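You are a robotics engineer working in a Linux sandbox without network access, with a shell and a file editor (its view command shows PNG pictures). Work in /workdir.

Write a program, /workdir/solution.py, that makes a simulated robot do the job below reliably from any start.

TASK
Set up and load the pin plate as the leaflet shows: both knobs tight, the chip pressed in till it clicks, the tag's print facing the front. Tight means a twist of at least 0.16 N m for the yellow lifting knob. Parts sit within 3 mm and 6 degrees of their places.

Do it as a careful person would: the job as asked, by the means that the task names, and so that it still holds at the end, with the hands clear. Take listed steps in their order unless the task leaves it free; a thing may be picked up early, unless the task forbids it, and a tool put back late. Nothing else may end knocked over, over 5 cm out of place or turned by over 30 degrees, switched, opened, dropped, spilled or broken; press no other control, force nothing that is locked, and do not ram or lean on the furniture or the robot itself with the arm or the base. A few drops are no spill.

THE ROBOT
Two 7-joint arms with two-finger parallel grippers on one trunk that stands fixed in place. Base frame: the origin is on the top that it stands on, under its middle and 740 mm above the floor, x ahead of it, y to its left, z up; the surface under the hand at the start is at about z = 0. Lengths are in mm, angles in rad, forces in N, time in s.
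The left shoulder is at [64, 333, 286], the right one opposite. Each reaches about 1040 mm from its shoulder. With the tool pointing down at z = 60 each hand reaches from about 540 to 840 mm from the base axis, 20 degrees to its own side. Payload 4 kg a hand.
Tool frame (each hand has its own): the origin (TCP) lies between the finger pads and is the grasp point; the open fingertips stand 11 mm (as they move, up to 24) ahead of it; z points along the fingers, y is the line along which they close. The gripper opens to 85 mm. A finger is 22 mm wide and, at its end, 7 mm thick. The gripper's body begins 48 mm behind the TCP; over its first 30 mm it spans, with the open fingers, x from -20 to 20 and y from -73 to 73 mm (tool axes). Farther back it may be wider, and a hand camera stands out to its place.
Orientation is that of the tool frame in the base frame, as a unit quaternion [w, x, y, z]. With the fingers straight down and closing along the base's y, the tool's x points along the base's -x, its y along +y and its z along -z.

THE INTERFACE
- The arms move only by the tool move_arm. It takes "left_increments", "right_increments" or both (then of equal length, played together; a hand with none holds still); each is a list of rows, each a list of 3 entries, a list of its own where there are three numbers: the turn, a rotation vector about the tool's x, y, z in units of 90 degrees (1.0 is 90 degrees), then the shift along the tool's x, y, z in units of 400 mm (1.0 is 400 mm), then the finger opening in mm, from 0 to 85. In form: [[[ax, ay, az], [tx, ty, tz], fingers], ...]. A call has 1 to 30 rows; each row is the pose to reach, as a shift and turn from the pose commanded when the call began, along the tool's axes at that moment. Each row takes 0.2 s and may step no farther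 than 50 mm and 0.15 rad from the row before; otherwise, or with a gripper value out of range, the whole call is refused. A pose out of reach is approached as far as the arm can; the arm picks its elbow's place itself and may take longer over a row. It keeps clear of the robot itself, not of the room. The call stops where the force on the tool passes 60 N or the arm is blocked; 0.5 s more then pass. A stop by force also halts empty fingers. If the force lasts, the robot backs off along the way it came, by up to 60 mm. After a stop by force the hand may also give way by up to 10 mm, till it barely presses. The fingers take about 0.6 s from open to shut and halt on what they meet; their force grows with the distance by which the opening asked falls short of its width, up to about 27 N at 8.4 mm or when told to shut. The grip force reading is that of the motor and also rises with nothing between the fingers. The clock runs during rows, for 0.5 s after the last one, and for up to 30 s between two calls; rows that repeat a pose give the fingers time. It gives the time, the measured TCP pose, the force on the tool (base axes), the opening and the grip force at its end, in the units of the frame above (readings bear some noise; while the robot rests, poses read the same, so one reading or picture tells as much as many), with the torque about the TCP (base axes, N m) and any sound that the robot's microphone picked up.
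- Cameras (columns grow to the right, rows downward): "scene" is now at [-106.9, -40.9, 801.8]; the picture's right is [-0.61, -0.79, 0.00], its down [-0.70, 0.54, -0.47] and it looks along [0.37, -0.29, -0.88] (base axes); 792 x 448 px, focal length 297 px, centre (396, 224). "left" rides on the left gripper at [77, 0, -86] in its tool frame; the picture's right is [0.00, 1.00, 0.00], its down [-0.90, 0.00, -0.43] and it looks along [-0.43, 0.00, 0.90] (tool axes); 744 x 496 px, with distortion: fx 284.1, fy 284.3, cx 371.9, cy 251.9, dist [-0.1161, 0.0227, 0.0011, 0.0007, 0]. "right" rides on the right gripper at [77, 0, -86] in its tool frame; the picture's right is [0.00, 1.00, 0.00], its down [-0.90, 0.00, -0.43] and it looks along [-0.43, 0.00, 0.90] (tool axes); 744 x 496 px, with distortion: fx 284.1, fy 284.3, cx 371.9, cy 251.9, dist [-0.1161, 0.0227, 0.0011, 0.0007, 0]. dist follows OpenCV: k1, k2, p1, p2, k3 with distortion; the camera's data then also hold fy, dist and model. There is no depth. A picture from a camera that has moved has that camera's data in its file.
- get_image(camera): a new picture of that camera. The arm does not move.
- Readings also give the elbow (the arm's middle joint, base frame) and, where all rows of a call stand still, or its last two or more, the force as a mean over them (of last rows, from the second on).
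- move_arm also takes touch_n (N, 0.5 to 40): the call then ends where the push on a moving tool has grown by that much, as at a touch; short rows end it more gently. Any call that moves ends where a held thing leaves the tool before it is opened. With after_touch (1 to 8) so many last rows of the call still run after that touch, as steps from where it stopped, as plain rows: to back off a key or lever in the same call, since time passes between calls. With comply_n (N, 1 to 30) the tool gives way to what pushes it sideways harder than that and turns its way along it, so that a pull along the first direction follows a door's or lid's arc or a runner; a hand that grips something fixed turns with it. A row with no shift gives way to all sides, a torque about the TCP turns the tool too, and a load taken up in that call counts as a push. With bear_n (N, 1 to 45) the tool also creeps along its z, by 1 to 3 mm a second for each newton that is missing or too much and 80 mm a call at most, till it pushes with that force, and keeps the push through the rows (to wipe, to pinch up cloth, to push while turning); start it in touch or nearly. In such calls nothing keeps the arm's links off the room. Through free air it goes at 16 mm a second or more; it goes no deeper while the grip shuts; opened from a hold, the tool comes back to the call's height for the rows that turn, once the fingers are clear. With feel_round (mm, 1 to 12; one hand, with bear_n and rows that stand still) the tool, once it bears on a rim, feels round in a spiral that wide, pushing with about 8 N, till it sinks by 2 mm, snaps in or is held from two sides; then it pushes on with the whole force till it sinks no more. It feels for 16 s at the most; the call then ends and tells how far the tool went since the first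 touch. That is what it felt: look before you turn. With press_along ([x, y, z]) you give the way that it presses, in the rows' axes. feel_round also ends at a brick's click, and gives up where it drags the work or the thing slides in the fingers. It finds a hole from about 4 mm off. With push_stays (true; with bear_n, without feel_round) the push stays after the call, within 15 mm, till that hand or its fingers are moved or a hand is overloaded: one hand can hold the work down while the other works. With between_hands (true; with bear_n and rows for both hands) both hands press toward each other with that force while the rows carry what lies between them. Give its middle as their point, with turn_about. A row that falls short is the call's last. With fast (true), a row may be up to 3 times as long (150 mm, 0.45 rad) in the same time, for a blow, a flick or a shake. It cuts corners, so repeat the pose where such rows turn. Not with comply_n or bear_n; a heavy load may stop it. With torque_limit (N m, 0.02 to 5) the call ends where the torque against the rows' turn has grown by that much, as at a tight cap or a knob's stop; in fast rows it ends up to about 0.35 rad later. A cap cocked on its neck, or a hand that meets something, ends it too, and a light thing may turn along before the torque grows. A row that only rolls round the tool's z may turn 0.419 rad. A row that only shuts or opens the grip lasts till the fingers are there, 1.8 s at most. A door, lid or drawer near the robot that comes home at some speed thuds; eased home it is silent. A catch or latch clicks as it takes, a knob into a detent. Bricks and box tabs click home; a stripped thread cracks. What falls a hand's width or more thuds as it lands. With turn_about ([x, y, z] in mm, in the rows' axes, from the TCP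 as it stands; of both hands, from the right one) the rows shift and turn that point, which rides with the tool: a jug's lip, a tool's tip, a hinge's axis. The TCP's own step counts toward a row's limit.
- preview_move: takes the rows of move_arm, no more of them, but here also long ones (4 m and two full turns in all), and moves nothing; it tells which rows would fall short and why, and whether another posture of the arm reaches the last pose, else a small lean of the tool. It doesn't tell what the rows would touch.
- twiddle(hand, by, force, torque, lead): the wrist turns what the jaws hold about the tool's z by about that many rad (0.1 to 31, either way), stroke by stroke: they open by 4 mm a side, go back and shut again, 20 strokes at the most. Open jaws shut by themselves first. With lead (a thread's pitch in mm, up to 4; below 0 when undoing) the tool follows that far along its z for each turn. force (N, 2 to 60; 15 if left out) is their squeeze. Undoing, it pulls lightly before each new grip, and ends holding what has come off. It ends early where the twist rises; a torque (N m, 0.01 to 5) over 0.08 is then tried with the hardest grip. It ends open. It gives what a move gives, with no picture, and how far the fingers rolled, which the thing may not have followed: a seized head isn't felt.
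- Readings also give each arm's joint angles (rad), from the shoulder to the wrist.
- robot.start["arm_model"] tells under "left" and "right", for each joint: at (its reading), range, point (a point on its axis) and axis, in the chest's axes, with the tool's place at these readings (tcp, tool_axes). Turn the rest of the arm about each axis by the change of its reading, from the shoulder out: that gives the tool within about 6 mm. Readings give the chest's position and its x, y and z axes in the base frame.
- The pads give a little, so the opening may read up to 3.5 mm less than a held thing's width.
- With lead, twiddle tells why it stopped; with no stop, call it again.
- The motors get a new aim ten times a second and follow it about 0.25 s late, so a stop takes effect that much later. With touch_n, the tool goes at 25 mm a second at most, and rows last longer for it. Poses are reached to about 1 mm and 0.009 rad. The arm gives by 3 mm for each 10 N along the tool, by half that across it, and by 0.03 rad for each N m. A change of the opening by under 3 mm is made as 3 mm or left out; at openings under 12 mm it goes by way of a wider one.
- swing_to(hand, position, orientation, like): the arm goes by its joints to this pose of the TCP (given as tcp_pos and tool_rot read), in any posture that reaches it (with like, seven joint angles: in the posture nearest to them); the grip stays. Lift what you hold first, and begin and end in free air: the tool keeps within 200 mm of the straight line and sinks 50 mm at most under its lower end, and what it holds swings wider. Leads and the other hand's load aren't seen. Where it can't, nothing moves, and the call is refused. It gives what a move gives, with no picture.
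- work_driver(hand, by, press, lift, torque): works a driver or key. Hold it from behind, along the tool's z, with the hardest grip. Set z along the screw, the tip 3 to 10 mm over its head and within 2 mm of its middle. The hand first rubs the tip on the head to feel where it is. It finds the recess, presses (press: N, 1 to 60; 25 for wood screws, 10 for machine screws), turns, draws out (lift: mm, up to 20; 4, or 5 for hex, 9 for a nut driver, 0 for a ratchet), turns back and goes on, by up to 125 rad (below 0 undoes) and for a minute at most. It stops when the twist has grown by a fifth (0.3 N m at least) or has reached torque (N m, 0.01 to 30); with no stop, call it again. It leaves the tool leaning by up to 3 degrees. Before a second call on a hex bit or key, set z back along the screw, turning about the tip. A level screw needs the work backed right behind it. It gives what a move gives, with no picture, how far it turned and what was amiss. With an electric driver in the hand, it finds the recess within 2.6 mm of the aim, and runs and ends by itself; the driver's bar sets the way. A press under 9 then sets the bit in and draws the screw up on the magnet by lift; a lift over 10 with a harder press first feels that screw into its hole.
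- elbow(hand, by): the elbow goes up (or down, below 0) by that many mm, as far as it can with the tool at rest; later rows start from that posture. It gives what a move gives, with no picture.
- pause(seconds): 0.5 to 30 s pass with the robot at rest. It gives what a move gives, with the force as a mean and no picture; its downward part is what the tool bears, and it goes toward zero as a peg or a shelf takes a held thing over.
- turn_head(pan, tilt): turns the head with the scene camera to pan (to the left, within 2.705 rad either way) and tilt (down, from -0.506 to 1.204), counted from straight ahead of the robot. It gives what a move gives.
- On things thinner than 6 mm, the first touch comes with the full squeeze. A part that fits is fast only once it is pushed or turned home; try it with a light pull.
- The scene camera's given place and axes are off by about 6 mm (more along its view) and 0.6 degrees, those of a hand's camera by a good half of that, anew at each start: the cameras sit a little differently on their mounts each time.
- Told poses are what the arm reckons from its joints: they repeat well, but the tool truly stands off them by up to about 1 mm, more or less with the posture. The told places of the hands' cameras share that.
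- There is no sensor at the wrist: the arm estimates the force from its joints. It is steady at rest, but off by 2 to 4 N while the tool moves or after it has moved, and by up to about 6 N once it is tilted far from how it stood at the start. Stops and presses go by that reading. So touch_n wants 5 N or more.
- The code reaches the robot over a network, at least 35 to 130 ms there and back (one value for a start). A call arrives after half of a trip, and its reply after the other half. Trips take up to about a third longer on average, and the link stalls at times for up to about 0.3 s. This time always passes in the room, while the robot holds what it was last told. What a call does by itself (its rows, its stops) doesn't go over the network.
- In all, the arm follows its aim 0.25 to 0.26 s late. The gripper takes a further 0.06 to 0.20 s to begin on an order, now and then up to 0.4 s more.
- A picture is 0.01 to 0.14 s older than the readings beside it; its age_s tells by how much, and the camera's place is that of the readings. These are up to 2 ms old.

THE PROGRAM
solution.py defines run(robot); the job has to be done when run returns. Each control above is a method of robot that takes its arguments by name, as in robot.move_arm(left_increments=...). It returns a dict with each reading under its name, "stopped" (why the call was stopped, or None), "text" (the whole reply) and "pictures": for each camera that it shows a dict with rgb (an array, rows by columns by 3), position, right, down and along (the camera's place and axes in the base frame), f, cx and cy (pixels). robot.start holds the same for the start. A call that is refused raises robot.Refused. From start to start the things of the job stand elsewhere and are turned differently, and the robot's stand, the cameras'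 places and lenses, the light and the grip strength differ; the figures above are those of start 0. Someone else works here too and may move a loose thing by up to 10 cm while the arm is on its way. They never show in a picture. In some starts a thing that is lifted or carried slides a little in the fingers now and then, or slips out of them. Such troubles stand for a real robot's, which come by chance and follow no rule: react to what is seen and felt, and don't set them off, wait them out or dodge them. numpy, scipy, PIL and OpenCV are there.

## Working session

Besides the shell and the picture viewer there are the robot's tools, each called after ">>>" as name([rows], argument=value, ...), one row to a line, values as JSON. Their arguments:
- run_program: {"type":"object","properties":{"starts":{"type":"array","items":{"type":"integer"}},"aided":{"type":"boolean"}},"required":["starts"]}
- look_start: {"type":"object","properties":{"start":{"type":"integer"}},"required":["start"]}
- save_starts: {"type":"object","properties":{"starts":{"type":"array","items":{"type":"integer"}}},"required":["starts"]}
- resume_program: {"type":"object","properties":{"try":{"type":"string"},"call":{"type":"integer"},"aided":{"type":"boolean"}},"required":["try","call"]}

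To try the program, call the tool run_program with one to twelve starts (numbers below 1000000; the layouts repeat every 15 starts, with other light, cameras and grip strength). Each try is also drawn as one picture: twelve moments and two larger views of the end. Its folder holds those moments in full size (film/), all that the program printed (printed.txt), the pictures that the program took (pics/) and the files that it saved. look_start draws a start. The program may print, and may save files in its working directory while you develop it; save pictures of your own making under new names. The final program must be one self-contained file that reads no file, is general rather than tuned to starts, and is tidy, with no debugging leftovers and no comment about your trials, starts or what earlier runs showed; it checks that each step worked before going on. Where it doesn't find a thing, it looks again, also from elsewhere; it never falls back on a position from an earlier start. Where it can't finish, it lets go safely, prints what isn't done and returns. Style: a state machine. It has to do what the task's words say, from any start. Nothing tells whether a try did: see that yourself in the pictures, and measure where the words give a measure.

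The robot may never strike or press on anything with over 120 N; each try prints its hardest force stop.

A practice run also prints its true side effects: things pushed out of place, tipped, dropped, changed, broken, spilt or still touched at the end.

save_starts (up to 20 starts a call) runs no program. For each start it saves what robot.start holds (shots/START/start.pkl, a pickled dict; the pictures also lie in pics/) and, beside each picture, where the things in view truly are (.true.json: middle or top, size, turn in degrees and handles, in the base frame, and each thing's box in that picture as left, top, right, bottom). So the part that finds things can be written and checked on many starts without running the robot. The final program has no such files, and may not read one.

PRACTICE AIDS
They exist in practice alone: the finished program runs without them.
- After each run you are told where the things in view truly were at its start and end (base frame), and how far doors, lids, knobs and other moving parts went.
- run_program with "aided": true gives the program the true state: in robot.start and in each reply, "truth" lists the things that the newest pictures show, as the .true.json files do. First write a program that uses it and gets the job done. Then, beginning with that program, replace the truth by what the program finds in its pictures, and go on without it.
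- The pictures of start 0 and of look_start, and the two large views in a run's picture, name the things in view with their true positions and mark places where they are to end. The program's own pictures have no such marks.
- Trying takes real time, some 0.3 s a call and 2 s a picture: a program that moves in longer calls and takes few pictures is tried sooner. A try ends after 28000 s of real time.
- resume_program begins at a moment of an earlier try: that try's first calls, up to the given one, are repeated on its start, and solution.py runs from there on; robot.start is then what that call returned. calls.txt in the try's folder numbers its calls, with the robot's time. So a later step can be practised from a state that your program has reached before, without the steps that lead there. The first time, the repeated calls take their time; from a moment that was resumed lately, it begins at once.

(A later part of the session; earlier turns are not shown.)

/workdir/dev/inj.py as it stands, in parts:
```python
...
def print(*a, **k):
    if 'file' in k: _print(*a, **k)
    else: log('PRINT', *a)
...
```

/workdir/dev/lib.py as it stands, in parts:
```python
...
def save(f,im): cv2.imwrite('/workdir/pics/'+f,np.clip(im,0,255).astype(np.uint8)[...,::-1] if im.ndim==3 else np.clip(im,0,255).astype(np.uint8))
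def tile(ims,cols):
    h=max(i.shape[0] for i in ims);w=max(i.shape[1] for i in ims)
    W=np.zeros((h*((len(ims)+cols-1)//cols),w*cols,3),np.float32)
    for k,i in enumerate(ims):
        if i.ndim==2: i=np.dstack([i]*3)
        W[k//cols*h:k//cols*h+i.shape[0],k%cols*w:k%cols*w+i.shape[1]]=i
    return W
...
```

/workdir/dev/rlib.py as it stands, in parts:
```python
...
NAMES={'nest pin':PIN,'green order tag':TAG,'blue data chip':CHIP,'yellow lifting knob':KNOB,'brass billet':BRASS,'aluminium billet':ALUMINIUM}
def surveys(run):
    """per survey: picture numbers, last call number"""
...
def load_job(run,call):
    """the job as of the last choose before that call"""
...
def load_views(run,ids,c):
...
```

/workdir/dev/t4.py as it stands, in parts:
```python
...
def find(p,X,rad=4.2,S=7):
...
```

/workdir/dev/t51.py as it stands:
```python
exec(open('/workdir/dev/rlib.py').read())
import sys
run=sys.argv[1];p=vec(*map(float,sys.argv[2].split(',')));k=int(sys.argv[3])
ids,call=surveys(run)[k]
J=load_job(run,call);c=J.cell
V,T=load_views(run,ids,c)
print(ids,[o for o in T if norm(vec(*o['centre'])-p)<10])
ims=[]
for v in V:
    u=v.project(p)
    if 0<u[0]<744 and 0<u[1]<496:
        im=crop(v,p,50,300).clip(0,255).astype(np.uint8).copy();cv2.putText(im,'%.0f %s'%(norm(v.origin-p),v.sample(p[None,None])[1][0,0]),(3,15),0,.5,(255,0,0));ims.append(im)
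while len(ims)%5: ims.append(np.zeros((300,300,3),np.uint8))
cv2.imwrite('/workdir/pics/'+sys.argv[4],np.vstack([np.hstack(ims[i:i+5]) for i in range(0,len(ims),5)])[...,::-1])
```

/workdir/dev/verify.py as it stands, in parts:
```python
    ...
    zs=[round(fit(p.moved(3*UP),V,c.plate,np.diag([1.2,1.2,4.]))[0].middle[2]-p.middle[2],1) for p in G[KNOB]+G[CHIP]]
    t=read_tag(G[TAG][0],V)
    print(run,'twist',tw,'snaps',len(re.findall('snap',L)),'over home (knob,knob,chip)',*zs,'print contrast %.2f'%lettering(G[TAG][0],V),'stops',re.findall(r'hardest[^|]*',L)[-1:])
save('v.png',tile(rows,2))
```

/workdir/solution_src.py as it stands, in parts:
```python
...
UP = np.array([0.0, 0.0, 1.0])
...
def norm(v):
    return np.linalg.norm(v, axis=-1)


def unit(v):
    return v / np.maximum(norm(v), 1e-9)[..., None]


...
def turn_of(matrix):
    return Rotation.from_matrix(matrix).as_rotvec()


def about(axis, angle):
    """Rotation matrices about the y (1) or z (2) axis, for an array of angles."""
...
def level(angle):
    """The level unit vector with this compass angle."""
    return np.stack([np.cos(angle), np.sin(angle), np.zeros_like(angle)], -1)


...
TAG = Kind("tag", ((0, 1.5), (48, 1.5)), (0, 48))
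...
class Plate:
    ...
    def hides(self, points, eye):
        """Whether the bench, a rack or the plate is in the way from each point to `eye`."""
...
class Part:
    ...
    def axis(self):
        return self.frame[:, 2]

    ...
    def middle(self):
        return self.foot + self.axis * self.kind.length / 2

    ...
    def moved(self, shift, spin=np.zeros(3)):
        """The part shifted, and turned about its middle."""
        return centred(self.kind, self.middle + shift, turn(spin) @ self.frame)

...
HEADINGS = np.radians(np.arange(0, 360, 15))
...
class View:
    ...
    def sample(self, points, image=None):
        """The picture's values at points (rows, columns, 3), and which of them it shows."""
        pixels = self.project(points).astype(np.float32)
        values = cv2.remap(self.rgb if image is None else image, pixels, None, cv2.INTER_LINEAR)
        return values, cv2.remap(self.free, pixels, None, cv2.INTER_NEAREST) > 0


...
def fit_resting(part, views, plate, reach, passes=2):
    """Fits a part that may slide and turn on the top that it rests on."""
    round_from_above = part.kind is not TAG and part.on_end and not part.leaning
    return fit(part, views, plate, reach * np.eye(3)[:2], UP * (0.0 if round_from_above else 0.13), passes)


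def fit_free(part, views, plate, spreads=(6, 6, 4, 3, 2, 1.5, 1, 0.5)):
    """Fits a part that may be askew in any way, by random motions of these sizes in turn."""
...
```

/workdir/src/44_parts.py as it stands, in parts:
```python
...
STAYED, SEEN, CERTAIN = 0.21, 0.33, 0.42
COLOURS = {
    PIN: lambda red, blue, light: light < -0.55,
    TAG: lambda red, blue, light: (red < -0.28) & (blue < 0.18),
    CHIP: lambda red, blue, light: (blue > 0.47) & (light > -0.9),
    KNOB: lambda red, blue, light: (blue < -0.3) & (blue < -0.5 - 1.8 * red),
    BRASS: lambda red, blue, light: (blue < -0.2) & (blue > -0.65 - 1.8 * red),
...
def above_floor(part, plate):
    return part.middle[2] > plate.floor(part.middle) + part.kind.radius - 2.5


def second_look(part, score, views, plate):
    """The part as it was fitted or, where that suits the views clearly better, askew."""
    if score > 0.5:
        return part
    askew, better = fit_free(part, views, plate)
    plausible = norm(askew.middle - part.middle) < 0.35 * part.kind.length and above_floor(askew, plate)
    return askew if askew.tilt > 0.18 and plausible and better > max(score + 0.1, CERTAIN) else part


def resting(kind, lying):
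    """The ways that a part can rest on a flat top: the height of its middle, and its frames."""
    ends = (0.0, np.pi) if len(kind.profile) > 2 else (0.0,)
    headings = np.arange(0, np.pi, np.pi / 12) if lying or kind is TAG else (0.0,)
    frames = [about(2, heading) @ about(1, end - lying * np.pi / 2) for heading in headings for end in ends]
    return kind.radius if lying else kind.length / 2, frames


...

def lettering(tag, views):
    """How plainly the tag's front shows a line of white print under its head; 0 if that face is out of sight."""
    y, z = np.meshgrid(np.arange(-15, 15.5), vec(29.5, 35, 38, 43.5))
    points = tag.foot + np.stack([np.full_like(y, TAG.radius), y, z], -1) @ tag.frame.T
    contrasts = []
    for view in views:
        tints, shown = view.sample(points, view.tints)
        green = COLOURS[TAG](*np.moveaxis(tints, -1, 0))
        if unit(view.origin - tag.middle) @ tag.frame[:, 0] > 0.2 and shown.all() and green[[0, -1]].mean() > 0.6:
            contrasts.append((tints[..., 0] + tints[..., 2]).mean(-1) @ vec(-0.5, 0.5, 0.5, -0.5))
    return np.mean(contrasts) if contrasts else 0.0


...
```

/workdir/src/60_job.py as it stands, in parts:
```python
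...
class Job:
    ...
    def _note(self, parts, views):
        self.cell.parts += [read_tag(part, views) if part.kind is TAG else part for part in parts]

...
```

>>> run_program(starts=[67,69,63,64,45,46,53,58], aided=true)

```text
start 67: the program ran to its end; ended at 500 s after 203 calls; force stops 0; side effects: none; picture: runs/028_start67/film.png
truly, at the start (base frame, mm): nest pin middle [286.0, -668.0, 25.0], turned 90.0 degrees; nest pin middle [286.0, -632.0, 25.0], turned 90.0 degrees; nest pin middle [250.0, -668.0, 25.0], turned 90.0 degrees; nest pin middle [297.0, -197.0, 6.0], turned 177.0 degrees; nest pin middle [286.0, -112.0, 25.0], turned 90.0 degrees; nest pin middle [250.0, -148.0, 25.0], turned 90.0 degrees; nest pin middle [250.0, -632.0, 25.0], turned 90.0 degrees; nest pin middle [214.0, -668.0, 25.0], turned 90.0 degrees; nest pin middle [214.0, -632.0, 25.0], turned 90.0 degrees; nest pin middle [250.0, -112.0, 25.0], turned 90.0 degrees; nest pin middle [214.0, -148.0, 25.0], turned 90.0 degrees; nest pin middle [214.0, -112.0, 25.0], turned 90.0 degrees; brass billet middle [338.0, -772.0, 30.0], turned -149.0 degrees; aluminium billet middle [83.0, -237.0, 30.0], turned 19.0 degrees; aluminium billet middle [145.0, -812.0, 30.0], turned 19.0 degrees; brass billet middle [344.0, -230.0, 30.0], turned 98.0 degrees
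truly, at the end (base frame, mm): nest pin middle [286.0, -668.0, 25.0], turned 90.0 degrees; nest pin middle [286.0, -632.0, 25.0], turned 90.0 degrees; nest pin middle [250.0, -668.0, 25.0], turned 90.0 degrees; nest pin middle [286.0, -148.0, 25.0], turned -32.0 degrees; nest pin middle [286.0, -112.0, 25.0], turned 90.0 degrees; nest pin middle [250.0, -148.0, 25.0], turned 90.0 degrees; nest pin middle [250.0, -632.0, 25.0], turned 90.0 degrees; nest pin middle [214.0, -668.0, 25.0], turned 90.0 degrees; nest pin middle [214.0, -632.0, 25.0], turned 90.0 degrees; nest pin middle [250.0, -112.0, 25.0], turned 90.0 degrees; nest pin middle [214.0, -148.0, 25.0], turned 90.0 degrees; nest pin middle [214.0, -112.0, 25.0], turned 90.0 degrees; brass billet middle [338.0, -772.0, 30.0], turned -149.0 degrees; aluminium billet middle [83.0, -237.0, 30.0], turned 19.0 degrees; aluminium billet middle [145.0, -812.0, 30.0], turned 19.0 degrees; brass billet middle [344.0, -230.0, 30.0], turned 98.0 degrees
drops 2 setbacks 2 done 10000000000000000000

start 69: the program ran to its end; ended at 712 s after 311 calls; force stops 0; side effects: none; picture: runs/028_start69/film.png
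truly, at the start (base frame, mm): nest pin middle [286.0, -768.0, 25.0], turned 90.0 degrees; nest pin middle [272.0, -686.0, 6.0], turned 5.0 degrees; nest pin middle [250.0, -768.0, 25.0], turned 90.0 degrees; nest pin middle [286.0, -248.0, 25.0], turned 90.0 degrees; nest pin middle [286.0, -212.0, 25.0], turned 90.0 degrees; nest pin middle [250.0, -248.0, 25.0], turned 90.0 degrees; nest pin middle [250.0, -732.0, 25.0], turned 90.0 degrees; nest pin middle [214.0, -768.0, 25.0], turned 90.0 degrees; nest pin middle [214.0, -732.0, 25.0], turned 90.0 degrees; nest pin middle [250.0, -212.0, 25.0], turned 90.0 degrees; nest pin middle [214.0, -248.0, 25.0], turned 90.0 degrees; nest pin middle [214.0, -212.0, 25.0], turned 90.0 degrees; brass billet middle [126.0, -668.0, 30.0], turned -34.0 degrees; aluminium billet middle [179.0, -92.0, 30.0], turned -88.0 degrees; aluminium billet middle [51.0, -595.0, 30.0], turned -115.0 degrees; brass billet middle [85.0, -518.0, 30.0], turned -42.0 degrees
truly, at the end (base frame, mm): nest pin middle [286.0, -768.0, 25.0], turned 90.0 degrees; nest pin middle [286.0, -732.0, 25.0], turned 176.0 degrees; nest pin middle [250.0, -768.0, 25.0], turned 90.0 degrees; nest pin middle [286.0, -248.0, 25.0], turned 90.0 degrees; nest pin middle [286.0, -212.0, 25.0], turned 90.0 degrees; nest pin middle [250.0, -248.0, 25.0], turned 90.0 degrees; nest pin middle [250.0, -732.0, 25.0], turned 90.0 degrees; nest pin middle [214.0, -768.0, 25.0], turned 90.0 degrees; nest pin middle [214.0, -732.0, 25.0], turned 90.0 degrees; nest pin middle [250.0, -212.0, 25.0], turned 90.0 degrees; nest pin middle [214.0, -248.0, 25.0], turned 90.0 degrees; nest pin middle [214.0, -212.0, 25.0], turned 90.0 degrees; brass billet middle [126.0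, -668.0, 30.0], turned -34.0 degrees; aluminium billet middle [179.0, -92.0, 30.0], turned -88.0 degrees; aluminium billet middle [51.0, -595.0, 30.0], turned -115.0 degrees; brass billet middle [85.0, -518.0, 30.0], turned -42.0 degrees
drops 2 setbacks 3 done 10000000000000000000

start 63: the program ran to its end; ended at 399 s after 185 calls; force stops 0; side effects: none; picture: runs/028_start63/film.png
truly, at the start (base frame, mm): nest pin middle [286.0, -668.0, 25.0], turned 90.0 degrees; nest pin middle [286.0, -632.0, 25.0], turned 90.0 degrees; nest pin middle [250.0, -668.0, 25.0], turned 90.0 degrees; nest pin middle [286.0, -148.0, 25.0], turned 90.0 degrees; nest pin middle [286.0, -112.0, 25.0], turned 90.0 degrees; nest pin middle [250.0, -148.0, 25.0], turned 90.0 degrees; nest pin middle [250.0, -632.0, 25.0], turned 90.0 degrees; nest pin middle [214.0, -668.0, 25.0], turned 90.0 degrees; nest pin middle [214.0, -632.0, 25.0], turned 90.0 degrees; nest pin middle [250.0, -112.0, 25.0], turned 90.0 degrees; nest pin middle [214.0, -148.0, 25.0], turned 90.0 degrees; nest pin middle [214.0, -112.0, 25.0], turned 90.0 degrees; brass billet middle [4.0, -665.0, 30.0], turned -39.0 degrees; aluminium billet middle [251.0, 5.0, 30.0], turned 170.0 degrees; aluminium billet middle [143.0, -773.0, 30.0], turned 99.0 degrees; brass billet middle [76.0, -226.0, 30.0], turned -35.0 degrees
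truly, at the end (base frame, mm): nest pin middle [286.0, -668.0, 25.0], turned 90.0 degrees; nest pin middle [286.0, -632.0, 25.0], turned 90.0 degrees; nest pin middle [250.0, -668.0, 25.0], turned 90.0 degrees; nest pin middle [286.0, -148.0, 25.0], turned 90.0 degrees; nest pin middle [286.0, -112.0, 25.0], turned 90.0 degrees; nest pin middle [250.0, -148.0, 25.0], turned 90.0 degrees; nest pin middle [250.0, -632.0, 25.0], turned 90.0 degrees; nest pin middle [214.0, -668.0, 25.0], turned 90.0 degrees; nest pin middle [214.0, -632.0, 25.0], turned 90.0 degrees; nest pin middle [250.0, -112.0, 25.0], turned 90.0 degrees; nest pin middle [214.0, -148.0, 25.0], turned 90.0 degrees; nest pin middle [214.0, -112.0, 25.0], turned 90.0 degrees; brass billet middle [4.0, -665.0, 30.0], turned -39.0 degrees; aluminium billet middle [251.0, 5.0, 30.0], turned 170.0 degrees; aluminium billet middle [143.0, -773.0, 30.0], turned 99.0 degrees; brass billet middle [76.0, -226.0, 30.0], turned -35.0 degrees
drops 2 setbacks 2 done 10000000000000000000

start 64: the program ran to its end; ended at 568 s after 247 calls; force stops 0; side effects: none; picture: runs/028_start64/film.png
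truly, at the start (base frame, mm): nest pin middle [286.0, -668.0, 25.0], turned 90.0 degrees; nest pin middle [286.0, -632.0, 25.0], turned 90.0 degrees; nest pin middle [250.0, -668.0, 25.0], turned 90.0 degrees; nest pin middle [286.0, -148.0, 25.0], turned 90.0 degrees; nest pin middle [286.0, -112.0, 25.0], turned 90.0 degrees; nest pin middle [250.0, -148.0, 25.0], turned 90.0 degrees; nest pin middle [250.0, -632.0, 25.0], turned 90.0 degrees; nest pin middle [214.0, -668.0, 25.0], turned 90.0 degrees; nest pin middle [214.0, -632.0, 25.0], turned 90.0 degrees; nest pin middle [250.0, -112.0, 25.0], turned 90.0 degrees; nest pin middle [214.0, -148.0, 25.0], turned 90.0 degrees; nest pin middle [214.0, -112.0, 25.0], turned 90.0 degrees; brass billet middle [279.0, -774.0, 30.0], turned 66.0 degrees; aluminium billet middle [357.0, -246.0, 30.0], turned -49.0 degrees; aluminium billet middle [363.0, -687.0, 30.0], turned -43.0 degrees; brass billet middle [332.0, -57.0, 30.0], turned -56.0 degrees
truly, at the end (base frame, mm): nest pin middle [286.0, -668.0, 25.0], turned 90.0 degrees; nest pin middle [286.0, -632.0, 25.0], turned 90.0 degrees; nest pin middle [250.0, -668.0, 25.0], turned 90.0 degrees; nest pin middle [286.0, -148.0, 25.0], turned 90.0 degrees; nest pin middle [286.0, -112.0, 25.0], turned 90.0 degrees; nest pin middle [250.0, -148.0, 25.0], turned 90.0 degrees; nest pin middle [250.0, -632.0, 25.0], turned 90.0 degrees; nest pin middle [214.0, -668.0, 25.0], turned 90.0 degrees; nest pin middle [214.0, -632.0, 25.0], turned 90.0 degrees; nest pin middle [250.0, -112.0, 25.0], turned 90.0 degrees; nest pin middle [214.0, -148.0, 25.0], turned 90.0 degrees; nest pin middle [214.0, -112.0, 25.0], turned 90.0 degrees; brass billet middle [279.0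, -774.0, 30.0], turned 66.0 degrees; aluminium billet middle [357.0, -246.0, 30.0], turned -49.0 degrees; aluminium billet middle [363.0, -687.0, 30.0], turned -43.0 degrees; brass billet middle [332.0, -57.0, 30.0], turned -56.0 degrees
drops 2 setbacks 3 done 10000000000000000000

start 45: the program ran to its end; ended at 463 s after 211 calls; force stops 0; side effects: none; picture: runs/028_start45/film.png
truly, at the start (base frame, mm): nest pin middle [286.0, -668.0, 25.0], turned 90.0 degrees; nest pin middle [286.0, -632.0, 25.0], turned 90.0 degrees; nest pin middle [250.0, -668.0, 25.0], turned 90.0 degrees; nest pin middle [286.0, -148.0, 25.0], turned 90.0 degrees; nest pin middle [286.0, -112.0, 25.0], turned 90.0 degrees; nest pin middle [250.0, -148.0, 25.0], turned 90.0 degrees; nest pin middle [250.0, -632.0, 25.0], turned 90.0 degrees; nest pin middle [214.0, -668.0, 25.0], turned 90.0 degrees; nest pin middle [214.0, -632.0, 25.0], turned 90.0 degrees; nest pin middle [250.0, -112.0, 25.0], turned 90.0 degrees; nest pin middle [214.0, -148.0, 25.0], turned 90.0 degrees; nest pin middle [214.0, -112.0, 25.0], turned 90.0 degrees; brass billet middle [343.0, -739.0, 30.0], turned 109.0 degrees; aluminium billet middle [286.0, 40.0, 30.0], turned -28.0 degrees; aluminium billet middle [-38.0, -703.0, 30.0], turned 36.0 degrees; brass billet middle [344.0, -316.0, 30.0], turned 36.0 degrees
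truly, at the end (base frame, mm): nest pin middle [286.0, -668.0, 25.0], turned 90.0 degrees; nest pin middle [286.0, -632.0, 25.0], turned 90.0 degrees; nest pin middle [250.0, -668.0, 25.0], turned 90.0 degrees; nest pin middle [286.0, -148.0, 25.0], turned 90.0 degrees; nest pin middle [286.0, -112.0, 25.0], turned 90.0 degrees; nest pin middle [250.0, -148.0, 25.0], turned 90.0 degrees; nest pin middle [250.0, -632.0, 25.0], turned 90.0 degrees; nest pin middle [214.0, -668.0, 25.0], turned 90.0 degrees; nest pin middle [214.0, -632.0, 25.0], turned 90.0 degrees; nest pin middle [250.0, -112.0, 25.0], turned 90.0 degrees; nest pin middle [214.0, -148.0, 25.0], turned 90.0 degrees; nest pin middle [214.0, -112.0, 25.0], turned 90.0 degrees; brass billet middle [343.0, -739.0, 30.0], turned 109.0 degrees; aluminium billet middle [286.0, 40.0, 30.0], turned -28.0 degrees; aluminium billet middle [-38.0, -703.0, 30.0], turned 36.0 degrees; brass billet middle [344.0, -316.0, 30.0], turned 36.0 degrees
drops 2 setbacks 2 done 10000000000000000000

start 46: the program ran to its end; ended at 408 s after 185 calls; force stops 0; side effects: none; picture: runs/028_start46/film.png
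truly, at the start (base frame, mm): nest pin middle [286.0, -718.0, 25.0], turned 90.0 degrees; nest pin middle [286.0, -682.0, 25.0], turned 90.0 degrees; nest pin middle [250.0, -718.0, 25.0], turned 90.0 degrees; nest pin middle [286.0, -198.0, 25.0], turned 90.0 degrees; nest pin middle [286.0, -162.0, 25.0], turned 90.0 degrees; nest pin middle [250.0, -198.0, 25.0], turned 90.0 degrees; nest pin middle [250.0, -682.0, 25.0], turned 90.0 degrees; nest pin middle [214.0, -718.0, 25.0], turned 90.0 degrees; nest pin middle [214.0, -682.0, 25.0], turned 90.0 degrees; brass billet middle [196.0, -832.0, 30.0], turned 118.0 degrees; aluminium billet middle [357.0, -253.0, 30.0], turned -47.0 degrees; aluminium billet middle [1.0, -846.0, 30.0], turned -70.0 degrees; brass billet middle [44.0, -413.0, 30.0], turned 44.0 degrees; green order tag middle [170.0, -700.0, 27.0], turned 90.0 degrees; yellow lifting knob middle [89.0, -729.0, 15.0], turned 75.0 degrees; yellow lifting knob middle [39.0, -234.0, 15.0], turned 69.0 degrees
truly, at the end (base frame, mm): nest pin middle [286.0, -718.0, 25.0], turned 90.0 degrees; nest pin middle [286.0, -682.0, 25.0], turned 90.0 degrees; nest pin middle [250.0, -718.0, 25.0], turned 90.0 degrees; nest pin middle [286.0, -198.0, 25.0], turned 90.0 degrees; nest pin middle [286.0, -162.0, 25.0], turned 90.0 degrees; nest pin middle [250.0, -198.0, 25.0], turned 90.0 degrees; nest pin middle [250.0, -682.0, 25.0], turned 90.0 degrees; nest pin middle [214.0, -718.0, 25.0], turned 90.0 degrees; nest pin middle [214.0, -682.0, 25.0], turned 90.0 degrees; nest pin middle [250.0, -162.0, 25.0], turned 90.0 degrees; nest pin middle [214.0, -198.0, 25.0], turned 90.0 degrees; nest pin middle [214.0, -162.0, 25.0], turned 91.0 degrees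; brass billet middle [196.0, -832.0, 30.0], turned 118.0 degrees; aluminium billet middle [357.0, -253.0, 30.0], turned -47.0 degrees; aluminium billet middle [1.0, -846.0, 30.0], turned -70.0 degrees; brass billet middle [44.0, -413.0, 30.0], turned 44.0 degrees
drops 2 setbacks 2 done 10000000000000000000

start 53: the program ran to its end; ended at 582 s after 273 calls; force stops 0; side effects: none; picture: runs/028_start53/film.png
truly, at the start (base frame, mm): nest pin middle [286.0, -768.0, 25.0], turned 90.0 degrees; nest pin middle [286.0, -732.0, 25.0], turned 90.0 degrees; nest pin middle [250.0, -768.0, 25.0], turned 90.0 degrees; nest pin middle [286.0, -248.0, 25.0], turned 90.0 degrees; nest pin middle [286.0, -212.0, 25.0], turned 90.0 degrees; nest pin middle [250.0, -248.0, 25.0], turned 90.0 degrees; nest pin middle [250.0, -732.0, 25.0], turned 90.0 degrees; nest pin middle [214.0, -768.0, 25.0], turned 90.0 degrees; nest pin middle [214.0, -732.0, 25.0], turned 90.0 degrees; nest pin middle [250.0, -212.0, 25.0], turned 90.0 degrees; nest pin middle [214.0, -248.0, 25.0], turned 90.0 degrees; nest pin middle [214.0, -212.0, 25.0], turned 90.0 degrees; brass billet middle [175.0, -835.0, 30.0], turned -33.0 degrees; aluminium billet middle [152.0, -130.0, 30.0], turned -4.0 degrees; aluminium billet middle [113.0, -692.0, 30.0], turned 136.0 degrees; brass billet middle [53.0, -424.0, 30.0], turned -47.0 degrees
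truly, at the end (base frame, mm): nest pin middle [286.0, -768.0, 25.0], turned 90.0 degrees; nest pin middle [286.0, -732.0, 25.0], turned 90.0 degrees; nest pin middle [250.0, -768.0, 25.0], turned 90.0 degrees; nest pin middle [286.0, -248.0, 25.0], turned 90.0 degrees; nest pin middle [286.0, -212.0, 25.0], turned 90.0 degrees; nest pin middle [250.0, -248.0, 25.0], turned 90.0 degrees; nest pin middle [250.0, -732.0, 25.0], turned 90.0 degrees; nest pin middle [214.0, -768.0, 25.0], turned 90.0 degrees; nest pin middle [214.0, -732.0, 25.0], turned 90.0 degrees; nest pin middle [250.0, -212.0, 25.0], turned 90.0 degrees; nest pin middle [214.0, -248.0, 25.0], turned 90.0 degrees; nest pin middle [214.0, -212.0, 25.0], turned 90.0 degrees; brass billet middle [175.0, -835.0, 30.0], turned -33.0 degrees; aluminium billet middle [152.0, -130.0, 30.0], turned -4.0 degrees; aluminium billet middle [113.0, -692.0, 30.0], turned 136.0 degrees; brass billet middle [53.0, -424.0, 30.0], turned -47.0 degrees
drops 2 setbacks 2 done 10000000000000000000

start 58: the program ran to its end; ended at 1959 s after 640 calls; force stops 0; side effects: none; picture: runs/028_start58/film.png
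truly, at the start (base frame, mm): nest pin middle [286.0, -668.0, 25.0], turned 90.0 degrees; nest pin middle [286.0, -632.0, 25.0], turned 90.0 degrees; nest pin middle [250.0, -668.0, 25.0], turned 90.0 degrees; nest pin middle [286.0, -148.0, 25.0], turned 90.0 degrees; nest pin middle [286.0, -112.0, 25.0], turned 90.0 degrees; nest pin middle [250.0, -148.0, 25.0], turned 90.0 degrees; nest pin middle [250.0, -632.0, 25.0], turned 90.0 degrees; nest pin middle [214.0, -668.0, 25.0], turned 90.0 degrees; nest pin middle [214.0, -632.0, 25.0], turned 90.0 degrees; nest pin middle [250.0, -112.0, 25.0], turned 90.0 degrees; nest pin middle [214.0, -148.0, 25.0], turned 90.0 degrees; nest pin middle [214.0, -112.0, 25.0], turned 90.0 degrees; brass billet middle [344.0, -493.0, 30.0], turned 9.0 degrees; aluminium billet middle [253.0, -5.0, 30.0], turned -113.0 degrees; aluminium billet middle [257.0, -781.0, 30.0], turned -120.0 degrees; brass billet middle [160.0, 38.0, 30.0], turned 20.0 degrees
truly, at the end (base frame, mm): nest pin middle [286.0, -668.0, 25.0], turned 90.0 degrees; nest pin middle [286.0, -632.0, 25.0], turned 90.0 degrees; nest pin middle [250.0, -668.0, 25.0], turned 90.0 degrees; nest pin middle [286.0, -148.0, 25.0], turned 90.0 degrees; nest pin middle [286.0, -112.0, 25.0], turned 90.0 degrees; nest pin middle [250.0, -148.0, 25.0], turned 90.0 degrees; nest pin middle [250.0, -632.0, 25.0], turned 90.0 degrees; nest pin middle [214.0, -668.0, 25.0], turned 90.0 degrees; nest pin middle [214.0, -632.0, 25.0], turned 90.0 degrees; nest pin middle [250.0, -112.0, 25.0], turned 90.0 degrees; nest pin middle [214.0, -148.0, 25.0], turned 90.0 degrees; nest pin middle [214.0, -112.0, 25.0], turned 90.0 degrees; brass billet middle [344.0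, -493.0, 30.0], turned 9.0 degrees; aluminium billet middle [253.0, -5.0, 30.0], turned -113.0 degrees; aluminium billet middle [257.0, -781.0, 30.0], turned -120.0 degrees; brass billet middle [160.0, 38.0, 30.0], turned 20.0 degrees
drops 2 setbacks 8 done 00000000000000000000
```

```bash
cd /workdir; cat /tmp/a.txt /tmp/b.txt | grep "^026" | grep -v -E "parts 20 [0-9]+s$" | cut -c1-220; for s in 69 64 58; do echo == $s; grep -E "^(DROP|PRINT|  TRUE|DRAG|FETCH)" runs/028_start$s/log.txt | grep -v -e "Not done" -e leaflet -e "soft jaw" | uniq | cut -c1-200; done
```

```text
== 69
  TRUE nest pin [272.0, -686.0, 6.0] tilt 90 yaw 5.0 found 2.0 [-0.08  1.    0.  ]
FETCH pin [ 272.4 -684.     6. ]L->[ 286.2 -730.6   25. ] RELAY right c4.1 open24 pick(l34 h-85) place(l-56 h30) foot[20. -0. 39.]
FETCH tag [ 170.2 -748.7   27. ]->[ 132.1 -610.7   31. ] right c1.2 open15 pick(l0 h-90) place(l0 h-90) foot[ 0. -0. 40.]
DROP 1 ('tag', 'swing') at [ 133.  -614.4  124.8]
PRINT carry: the jaws do not hold the tag as they should
  TRUE green order tag [166.0, -625.0, 22.0] tilt 90 yaw 177.0 found 1.7 [-0.04 -1.    0.  ]
FETCH tag [ 165.9 -623.4   21.5]L->[ 354.  -386.     1.5] RELAY lying left c4.5 open62 pick(l56 h-93) place(l56 h-90) foot[-16.  -0.  11.]
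FETCH tag [ 352.9 -387.     1.5]L->[ 170.2 -748.7   27. ] RELAY right c4.5 open62 pick(l-45 h-90) place(l45 h0) foot[-20.  -0.  50.]
FETCH tag [ 170.  -748.4   27. ]->[ 132.1 -610.7   31. ] right c1.4 open15 pick(l0 h90) place(l0 h90) foot[ 0. -0. 40.]
DROP 2 ('tag', 'swing') at [ 145.6 -656.7  125.3]
PRINT carry: the jaws do not hold the tag as they should
  TRUE green order tag [198.0, -683.0, 8.0] tilt 82 yaw -157.0 MISSED 6.5 [-0.4   0.92 -0.  ]
DRAG
FETCH tag [ 208.7 -681.3    8.2]L->[ 252.  -124.     1.5] RELAY lying right c3.6 open62 pick(l-33 h-65) place(l-22 h0) foot[-15.  -0.  30.]
PRINT carry: the right arm did not arrive: stopped (right hand): the held thing left the tool; the commanded pose is now the measured one
  TRUE green order tag [336.0, -533.0, 2.0] tilt 90 yaw 100.0 found 2.1 [-0.99 -0.17  0.  ]
FETCH tag [ 335.5 -531.     1.5]L->[ 132.1 -610.7   31. ] right c6.7 open62 pick(l-34 h-170) place(l56 h-180) foot[-26.  -0.  44.]
== 64
FETCH tag [ 169.6 -649.4   26.5]->[ 131.7 -511.4   30.5] right c1.8 open15 pick(l-11 h-90) place(l-11 h-90) foot[ 8. -0. 41.]
DROP 1 ('tag', 'swing') at [ 130.2 -515.7  126.7]
PRINT carry: the jaws do not hold the tag as they should
FETCH tag [ 138.4 -536.8   43.5]->[ 131.7 -511.4   30.5] right c1.8 open15 pick(l-34 h-89) place(l-34 h-90) foot[19. -0. 38.]
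DROP 2 ('tag', 'swing') at [ 124.9 -497.8  133. ]
PRINT carry: the jaws do not hold the tag as they should
  TRUE green order tag [153.0, -504.0, 22.0] tilt 90 yaw 86.0 found 1.1 [-1.    0.07  0.  ]
FETCH tag [ 152.6 -503.6   21. ]L->[ 352. -340.    1.] RELAY lying right c2.5 open62 pick(l-34 h-4) place(l-34 h-90) foot[13. -0. 18.]
PRINT fetch: the tag is not where it was
  TRUE green order tag [188.0, -439.0, 22.0] tilt 90 yaw 101.0 found 1.2 [-0.98 -0.19  0.  ]
FETCH tag [ 187.7 -438.3   21. ]L->[ 352. -396.    1.] RELAY lying right c2.7 open62 pick(l-34 h11) place(l-34 h-90) foot[13. -0. 18.]
FETCH tag [ 351.6 -395.6    1. ]L->[ 169.6 -649.4   26.5] RELAY right c3.9 open62 pick(l34 h-89) place(l-56 h180) foot[26. -0. 44.]
FETCH tag [ 170.3 -649.9   26.5]->[ 131.7 -511.4   30.5] right c3.0 open15 pick(l11 h91) place(l11 h90) foot[-8. -0. 41.]
  TRUE green order tag [132.0, -512.0, 31.0] tilt 180 yaw -90.0 found 0.7 [0. 0. 1.]
== 58
FETCH tag [ 169.5 -650.8   26.6]->[ 131.7 -512.7   30.6] right c1.8 open15 pick(l-11 h-90) place(l-11 h-90) foot[ 8. -0. 41.]
DROP 1 ('tag', 'swing') at [ 135.6 -523.9  126.3]
PRINT carry: the jaws do not hold the tag as they should
FETCH tag [ 137.2 -538.7   43.6]->[ 131.7 -512.7   30.6] right c1.8 open15 pick(l-34 h-90) place(l-34 h-90) foot[19. -0. 38.]
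DROP 2 ('tag', 'swing') at [ 107.8 -461.7  132.9]
PRINT carry: the jaws do not hold the tag as they should
  TRUE green order tag [89.0, -479.0, 13.0] tilt 119 yaw 90.0 MISSED 12.2 [-1.    0.01  0.  ]
DRAG
  TRUE green order tag [89.0, -479.0, 13.0] tilt 119 yaw 90.0 MISSED 12.0 [-1. -0.  0.]
DRAG
  TRUE green order tag [89.0, -479.0, 13.0] tilt 119 yaw 90.0 MISSED 12.0 [-1.   -0.03  0.  ]
DRAG
  TRUE green order tag [89.0, -479.0, 13.0] tilt 119 yaw 90.0 MISSED 12.0 [-1.   -0.01  0.  ]
DRAG
  TRUE green order tag [89.0, -479.0, 13.0] tilt 119 yaw 90.0 MISSED 12.0 [-1.   -0.02  0.  ]
DRAG
  TRUE green order tag [89.0, -479.0, 13.0] tilt 119 yaw 90.0 MISSED 12.2 [-1.    0.03  0.  ]
DRAG
  TRUE green order tag [89.0, -479.0, 13.0] tilt 119 yaw 90.0 MISSED 12.1 [-1.    0.02  0.  ]
DRAG
  TRUE green order tag [89.0, -479.0, 13.0] tilt 119 yaw 90.0 MISSED 12.0 [-1.   -0.04  0.  ]
DRAG
  TRUE green order tag [89.0, -479.0, 13.0] tilt 119 yaw 90.0 MISSED 12.1 [-1.    0.01  0.  ]
PRINT choose: no tag is in sight and in reach
  TRUE green order tag [89.0, -479.0, 13.0] tilt 119 yaw 90.0 MISSED 12.0 [-1.  0.  0.]
PRINT choose: no tag is in sight and in reach
  TRUE green order tag [89.0, -479.0, 13.0] tilt 119 yaw 90.0 MISSED 12.1 [-1.    0.01  0.  ]
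PRINT choose: no tag is in sight and in reach
  TRUE green order tag [89.0, -479.0, 13.0] tilt 119 yaw 90.0 MISSED 12.1 [-1.    0.01  0.  ]
PRINT choose: no tag is in sight and in reach
  TRUE green order tag [89.0, -479.0, 13.0] tilt 119 yaw 90.0 MISSED 12.1 [-1.    0.01  0.  ]
PRINT choose: no tag is in sight and in reach
  TRUE green order tag [89.0, -479.0, 13.0] tilt 119 yaw 90.0 MISSED 12.0 [-1.   -0.01  0.  ]
PRINT choose: no tag is in sight and in reach
```

```bash
cd /workdir && export OPENBLAS_NUM_THREADS=1; python3 dev/t51.py 028_start64 132,-512,31 -1 a.png; python3 dev/t51.py 028_start58 89,-479,13 2 b.png; grep -n -E "^  parts" runs/028_start58/log.txt | grep -o "('tag[^)]*)" | head -5; grep -A12 -m1 "^DRAG" runs/028_start58/log.txt | cut -c1-220
```

```text
[66, 67, 68, 69, 70, 71, 72, 73, 74] [{'name': 'green order tag', 'centre': [132.0, -512.0, 31.0], 'size': [50.0, 3.0, 48.0], 'yaw': -90.0, 'tilt': 180, 'foot_top_z': [7.0, 55.0]}]
[26, 27, 28, 29, 30, 31, 32, 33, 34, 35, 36, 37, 38] [{'name': 'green order tag', 'centre': [89.0, -479.0, 13.0], 'size': [50.0, 3.0, 48.0], 'yaw': 90.0, 'tilt': 119, 'foot_top_z': [0.0, 26.0]}]
('tag', [170, -651, 27], 1)
('tag', [137, -539, 44], 1)
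('tag', [91, -481, 1], 0)
('tag', [91, -480, 1], 0)
('tag', [90, -480, 1], 0)
DRAG
    120 t289 swing l   pos [389.7 180.4 428.6] F [-0.4  0.5 -2.1] T [ 0.01 -0.08  0.02] op 85.1 gf 0.0 q [ 1.29 -0.13  0.61  1.62  0.28  1.38  1.09]  
    121 t294 swing l   pos [405.8 413.  334.2] F [-1.1  1.  -0.9] T [-0.25 -0.41  0.22] op 85.1 gf 0.2 q [ 1.8  -0.61  1.38  1.68  0.6   1.58  2.51]  
    122 t296 move_ r 2  pos [ 133.  -694.1  333.6] F [-0.8  2.9  0.3] T [-0.52  0.05 -0.06] op 0.0 gf 16.6 q   
    123 t299 swing r   pos [  89.7 -478.6  108.8] F [-0.4 -2.6  1. ] T [ 0.36 -0.1  -0.08] op 0.0 gf 17.0 q [-1.35  0.31 -0.    2.41  0.02  0.76  0.02]  
    124 t299 picture 39 right truth [('green order tag', [89.0, -479.0, 13.0], 119, 90.0)]
  bias [-0.32 -0.19  0.04] at [  90.63 -480.98    1.11]
    125 t300 move_ r 1  pos [  89.8 -479.   108.8] F [-0.3 -2.4  1. ] T [ 0.34 -0.09 -0.07] op 0.0 gf 16.2 q   
    126 t304 move_ r 21 {'touch_n': 6} pos [  89.5 -478.8   43.5] F [-0.7  0.   2.7] T [-0.16  0.04  0.09] op 0.0 gf 16.5 q [-1.34  0.54  0.01  2.48  0.02  0.47  0.02] stopped in row 19 (right hand): the force on the too
    127 t305 move_ r 1  pos [  89.6 -478.8   42.9] F [0.1 0.  6.3] T [-0.15  0.03  0.08] op 0.0 gf 16.4 q   
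    128 t307 move_ r 8  pos [  61.3 -479.3   41.2] F [-1.  -0.3  0.1] T [ 0.2  -0.08  0.  ] op 0.0 gf 16.4 q   
    129 t308 move_ r 3  pos [  61.7 -479.    61.2] F [ 1.4  0.5 -1. ] T [0.06 0.19 0.01] op 0.0 gf 16.3 q   
    130 t309 move_ r 2  pos [  90.1 -478.9  108.9] F [ 0.5 -0.9  1. ] T [-0.1   0.06  0.03] op 0.0 gf 16.3 q   
```

View /workdir/pics/a.png

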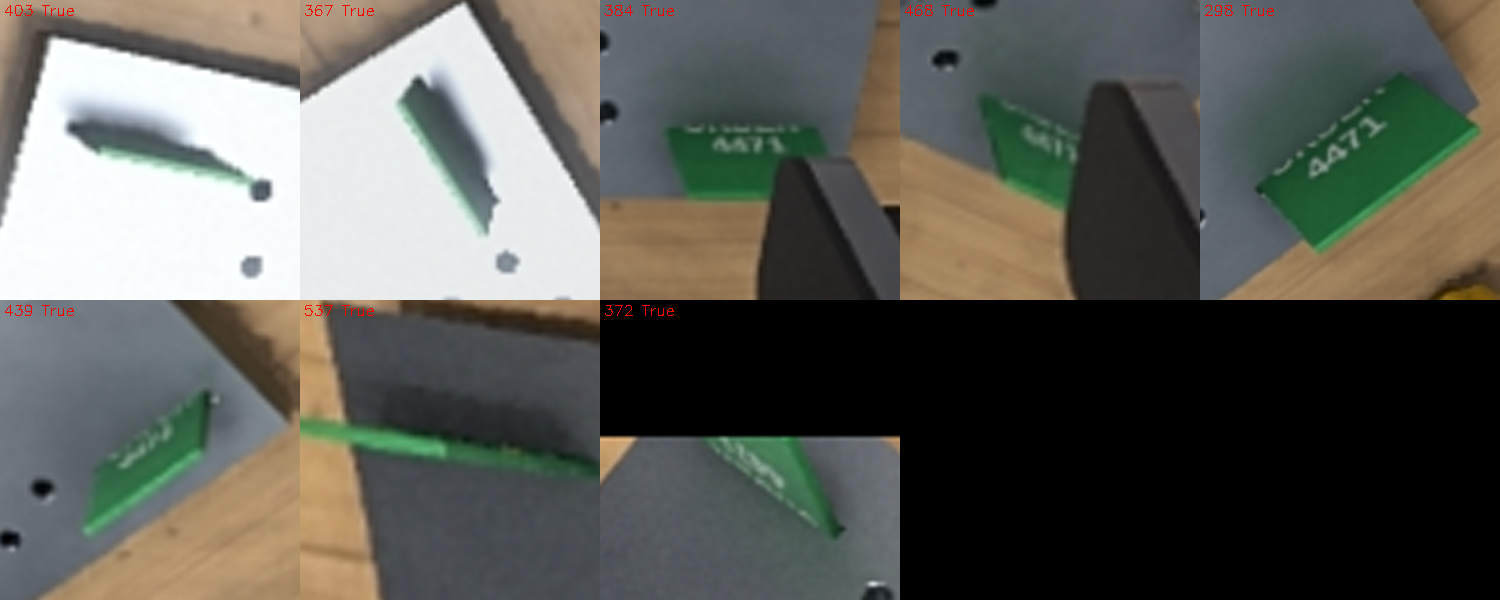

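View /workdir/pics/b.png

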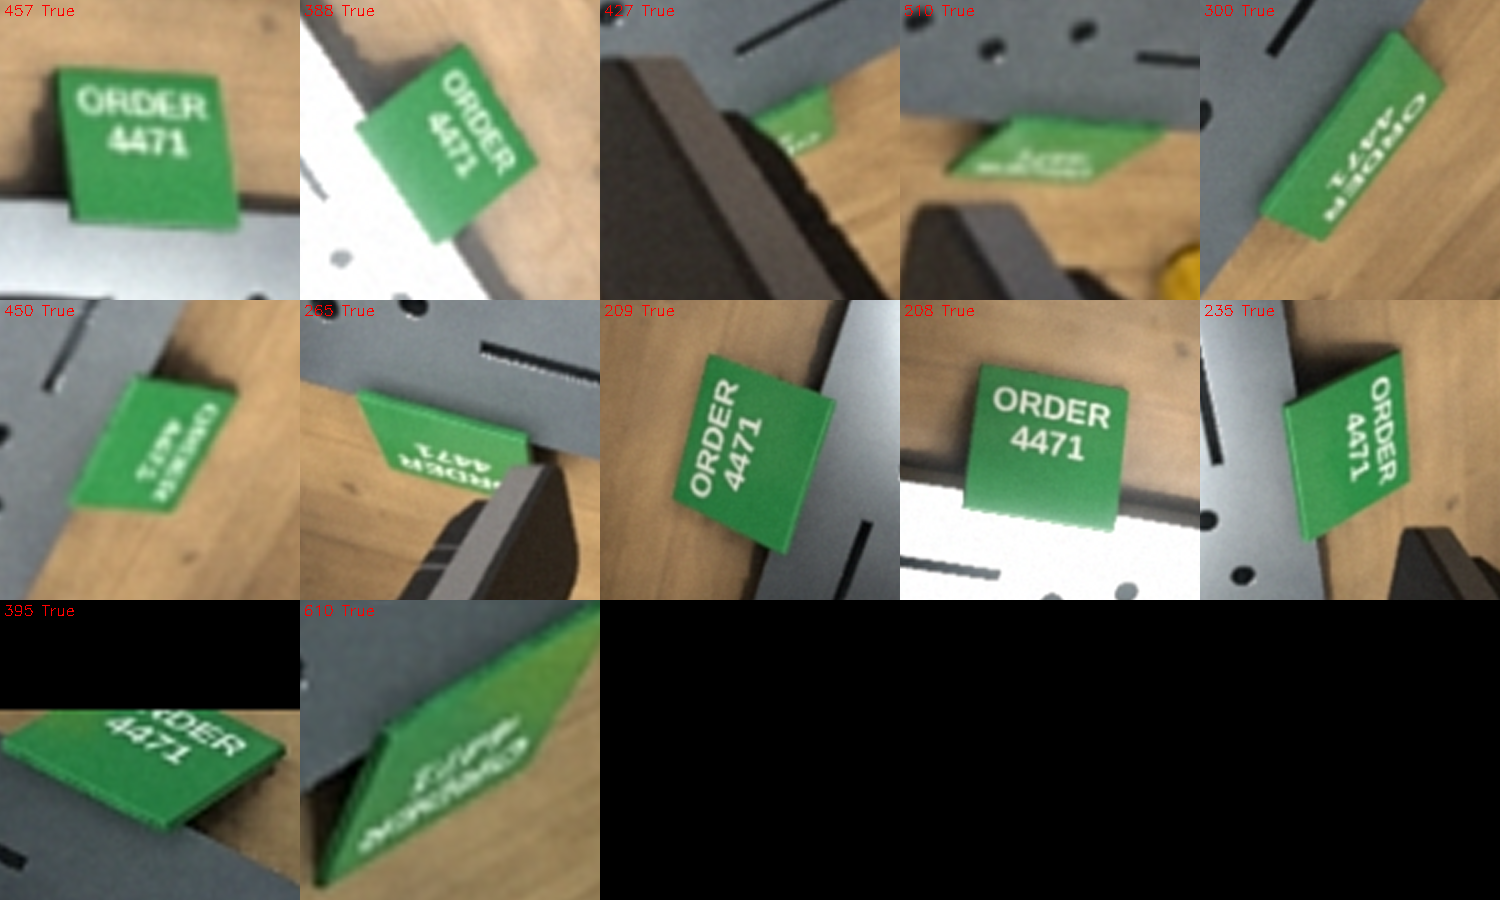

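```bash
cd /workdir && export OPENBLAS_NUM_THREADS=1; cat > dev/t56.py <<'EOF'
exec(open('/workdir/dev/rlib.py').read())
run='028_start58';ids,call=surveys(run)[2]
J=load_job(run,call+3);c=J.cell;V,T=load_views(run,ids,c)
tag=[p for p in c.parts if p.kind is TAG][0]
print(tag.middle,tag.frame,fit_resting(tag,V,c.plate,2)[1],fit_free(tag,V,c.plate)[1])
best=None
for a in (0,):
  for h in np.arange(4)*np.pi/2:
    t0=time.time();q=tag.moved(10*UP,0.45*level(h));r=fit_free(q,V,c.plate);print(h,r[0].middle,r[0].axis,r[1],time.time()-t0)
    if not best or r[1]>best[1]: best=r
tag=best[0]
y,z=np.meshgrid(np.arange(-25,25.1,.125),np.arange(48,-.1,-.125))
P=tag.foot+np.stack([np.full_like(y,1.5),y,z],-1)@tag.frame.T
ims=[V[i].sample(P)[0] for i in (8,9,10)]
for im in ims:
    for k in range(0,49,5): im[int((48-k)*8),::4]=(255,0,0)
    for k in range(0,50,5): im[::4,k*8]=(255,0,0)
save('a.png',tile(ims,3))
EOF
python3 dev/t56.py
```

```text
[  90.63 -480.98    1.11] [[ 0.    0.01 -1.  ]
 [-0.    1.    0.01]
 [ 1.    0.    0.  ]] 0.4939157907737376 0.49618067230162843
0.0 [  88.66 -480.24   11.96] [-0.89 -0.   -0.46] 0.5936910672603213 0.23964381217956543
1.5707963267948966 [  88.66 -480.1    11.58] [-0.88 -0.   -0.47] 0.5890136604576451 0.21773171424865723
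3.141592653589793 [  88.58 -480.15   11.89] [-0.89 -0.01 -0.46] 0.5945951870295781 0.2745046615600586
4.71238898038469 [  88.66 -480.17   12.07] [-0.89 -0.   -0.46] 0.5937297109479966 0.23024702072143555
```

View /workdir/pics/a.png

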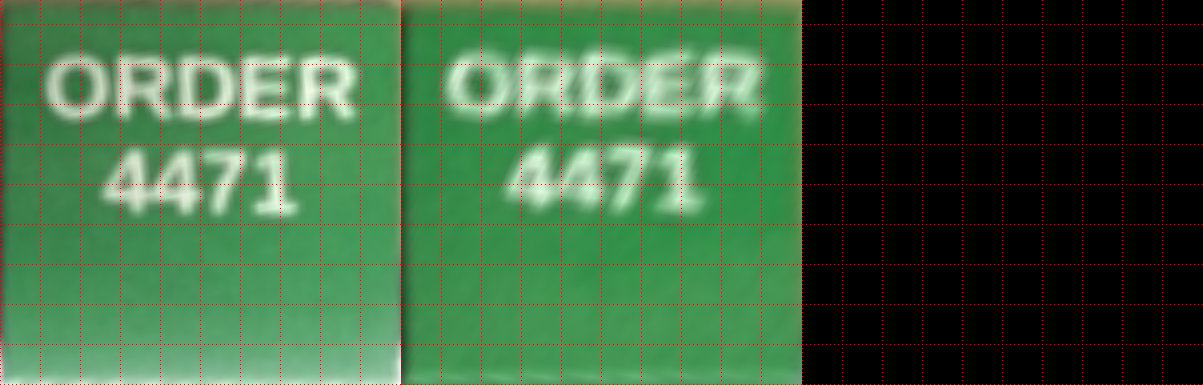

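```bash
cd /workdir && export OPENBLAS_NUM_THREADS=1; python3 - <<'EOF'
p='src/44_parts.py';s=open(p).read()
old=s[s.index("def lettering("):]
new='''def lettering(tag, views, plate):
    """How much whiter the tag's front is where its two lines of print belong; 0 if that face is out of sight."""
    y, z = np.meshgrid(np.arange(-20, 20.5), np.arange(4, 44.5))
    points = tag.foot + np.stack([np.full_like(y, TAG.radius), y, z], -1) @ tag.frame.T
    printed = (np.abs(z - 37) < 4) & (np.abs(y) < 19) | (np.abs(z - 25) < 4) & (np.abs(y) < 12)
    blank = ~maximum_filter(printed, 7)
    contrasts = []
    for view in views:
        tints, shown = view.sample(points, view.tints)
        shown &= ~plate.hides(points, view.origin)
        green, white = COLOURS[TAG](*np.moveaxis(tints, -1, 0)), tints[..., 0] + tints[..., 2]
        if unit(view.origin - tag.middle) @ tag.frame[:, 0] > 0.2 and shown.mean() > 0.65 and green[shown & blank].mean() > 0.6:
            contrasts.append(white[shown & printed].mean() - white[shown & blank & green].mean())
    return np.median(contrasts) if contrasts else 0.0


def read_tag(tag, views, plate):
    """The tag with its frame set by its print, as far as the views show that."""
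    turns = [about(2, a) @ about(0, b) for a in (0, np.pi) for b in np.arange(4) * np.pi / 2]
    variants = [tag.moved(np.zeros(3), tag.frame @ turn_of(t)) for t in turns]
    scores = [lettering(variant, views, plate) for variant in variants]
    if max(scores) > max(scores[0], 0.1) + 0.1:
        return variants[np.argmax(scores)]
    return variants[4] if tag.frame[2, 0] > 0.8 and scores[0] < 0.15 else tag
'''
s=s.replace(old,new)
old=s[s.index("def second_look("):s.index("def resting(")]
new='''def second_look(part, score, views, plate):
    """The part as it was fitted or, where that suits the views clearly better, askew."""
    if score > 0.5 and not part.lying:
        return part
    propped = [part.moved(10 * UP, 0.45 * way) for way in level(HEADINGS[::6]) if part.lying]
    askew, better = max((fit_free(guess, views, plate) for guess in [part, *propped]), key=lambda find: find[1])
    plausible = norm(askew.middle - part.middle) < 0.35 * part.kind.length and above_floor(askew, plate)
    return askew if askew.tilt > 0.18 and plausible and better > max(score + 0.06, CERTAIN) else part


'''
s=s.replace(old,new)
open(p,'w').write(s)
p='src/60_job.py';s=open(p).read()
s=s.replace("read_tag(part, views) if","read_tag(part, views, self.cell.plate) if")
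open(p,'w').write(s)
p='dev/verify.py';s=open(p).read()
s=s.replace("read_tag(G[TAG][0],V)","read_tag(G[TAG][0],V,c.plate)").replace("lettering(G[TAG][0],V)","lettering(G[TAG][0],V,c.plate)")
open(p,'w').write(s)
EOF
cat > dev/t57.py <<'EOF'
# print reading and second looks against the truth
exec(open('/workdir/dev/rlib.py').read())
for run in sys.argv[1:]:
    last={}
    for n,(ids,call) in enumerate(surveys(run)):
        J=load_job(run,call+3);c=J.cell
        V,T=load_views(run,ids,c)
        for p in c.parts:
            o=min([o for o in T if NAMES[o['name']] is p.kind],key=lambda o:norm(p.middle-o['centre']),default=None)
            if not o or norm(p.middle-o['centre'])>15: o=None
            key=(p.kind.name,*(o['centre'] if o else (p.middle/10).round()),o and o['tilt'])
            last[key]=last.get(key,0)+1
            if last[key]>(2 if p.kind is TAG else 1): continue
            if p.kind is TAG:
                turns = [about(2, a) @ about(0, b) for a in (0, np.pi) for b in np.arange(4) * np.pi / 2]
                S=[lettering(p.moved(np.zeros(3), p.frame @ turn_of(t)),V,c.plate) for t in turns]
                print('L',run,n,p.middle.round(),o and (o['tilt'],o['yaw']),'x',p.frame[:,0].round(1),'z',p.axis.round(1),np.array(S),flush=True)
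            if p.lying and o:
                q,s=fit_resting(p,V,c.plate,2)
                R=[fit_free(g,V,c.plate) for g in [q]+[q.moved(10 * UP, 0.45 * way) for way in level(HEADINGS[::6])]]
                a,b=max(R,key=lambda r:r[1])
                print('S',run,n,p.kind.name,o['centre'],'true tilt',o['tilt'],'was %.0f'%np.degrees(q.tilt),'score %.2f gain %.2f'%(s,b-s),'tilt %.0f'%np.degrees(a.tilt),'err %.1f %.1f'%(norm(q.middle-o['centre']),norm(a.middle-o['centre'])),flush=True)
EOF
A=$(ls runs | grep -E "^02[02378]_" | awk 'NR%2==0'); B=$(ls runs | grep -E "^02[02378]_" | awk 'NR%2==1'); (python3 dev/t57.py $A > /tmp/a.txt 2>&1 & python3 dev/t57.py $B > /tmp/b.txt 2>&1; wait); cat /tmp/a.txt /tmp/b.txt > /tmp/c.txt; grep -c . /tmp/c.txt; grep -v "^[LS] " /tmp/c.txt | head -20; grep "^S" /tmp/c.txt | awk '{for(i=1;i<=NF;i++) if($i=="gain") g=$(i+1); if (g>0.03) print}' | cut -c1-150
```

```text
217
S 028_start58 2 tag [89.0, -479.0, 13.0] true tilt 119 was 0 score 0.49 gain 0.10 tilt 27 err 12.2 1.7
S 028_start58 3 tag [89.0, -479.0, 13.0] true tilt 119 was 0 score 0.52 gain 0.11 tilt 27 err 12.0 1.8
S 028_start69 2 tag [198.0, -683.0, 8.0] true tilt 82 was 0 score 0.50 gain 0.11 tilt 12 err 6.5 1.0
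S 027_start45 5 pin [248.0, -594.0, 9.0] true tilt 101 was 0 score 0.38 gain 0.09 tilt 10 err 3.3 1.8
S 028_start45 1 tag [190.0, -591.0, 5.0] true tilt 82 was 0 score 0.53 gain 0.09 tilt 9 err 4.2 1.8
```

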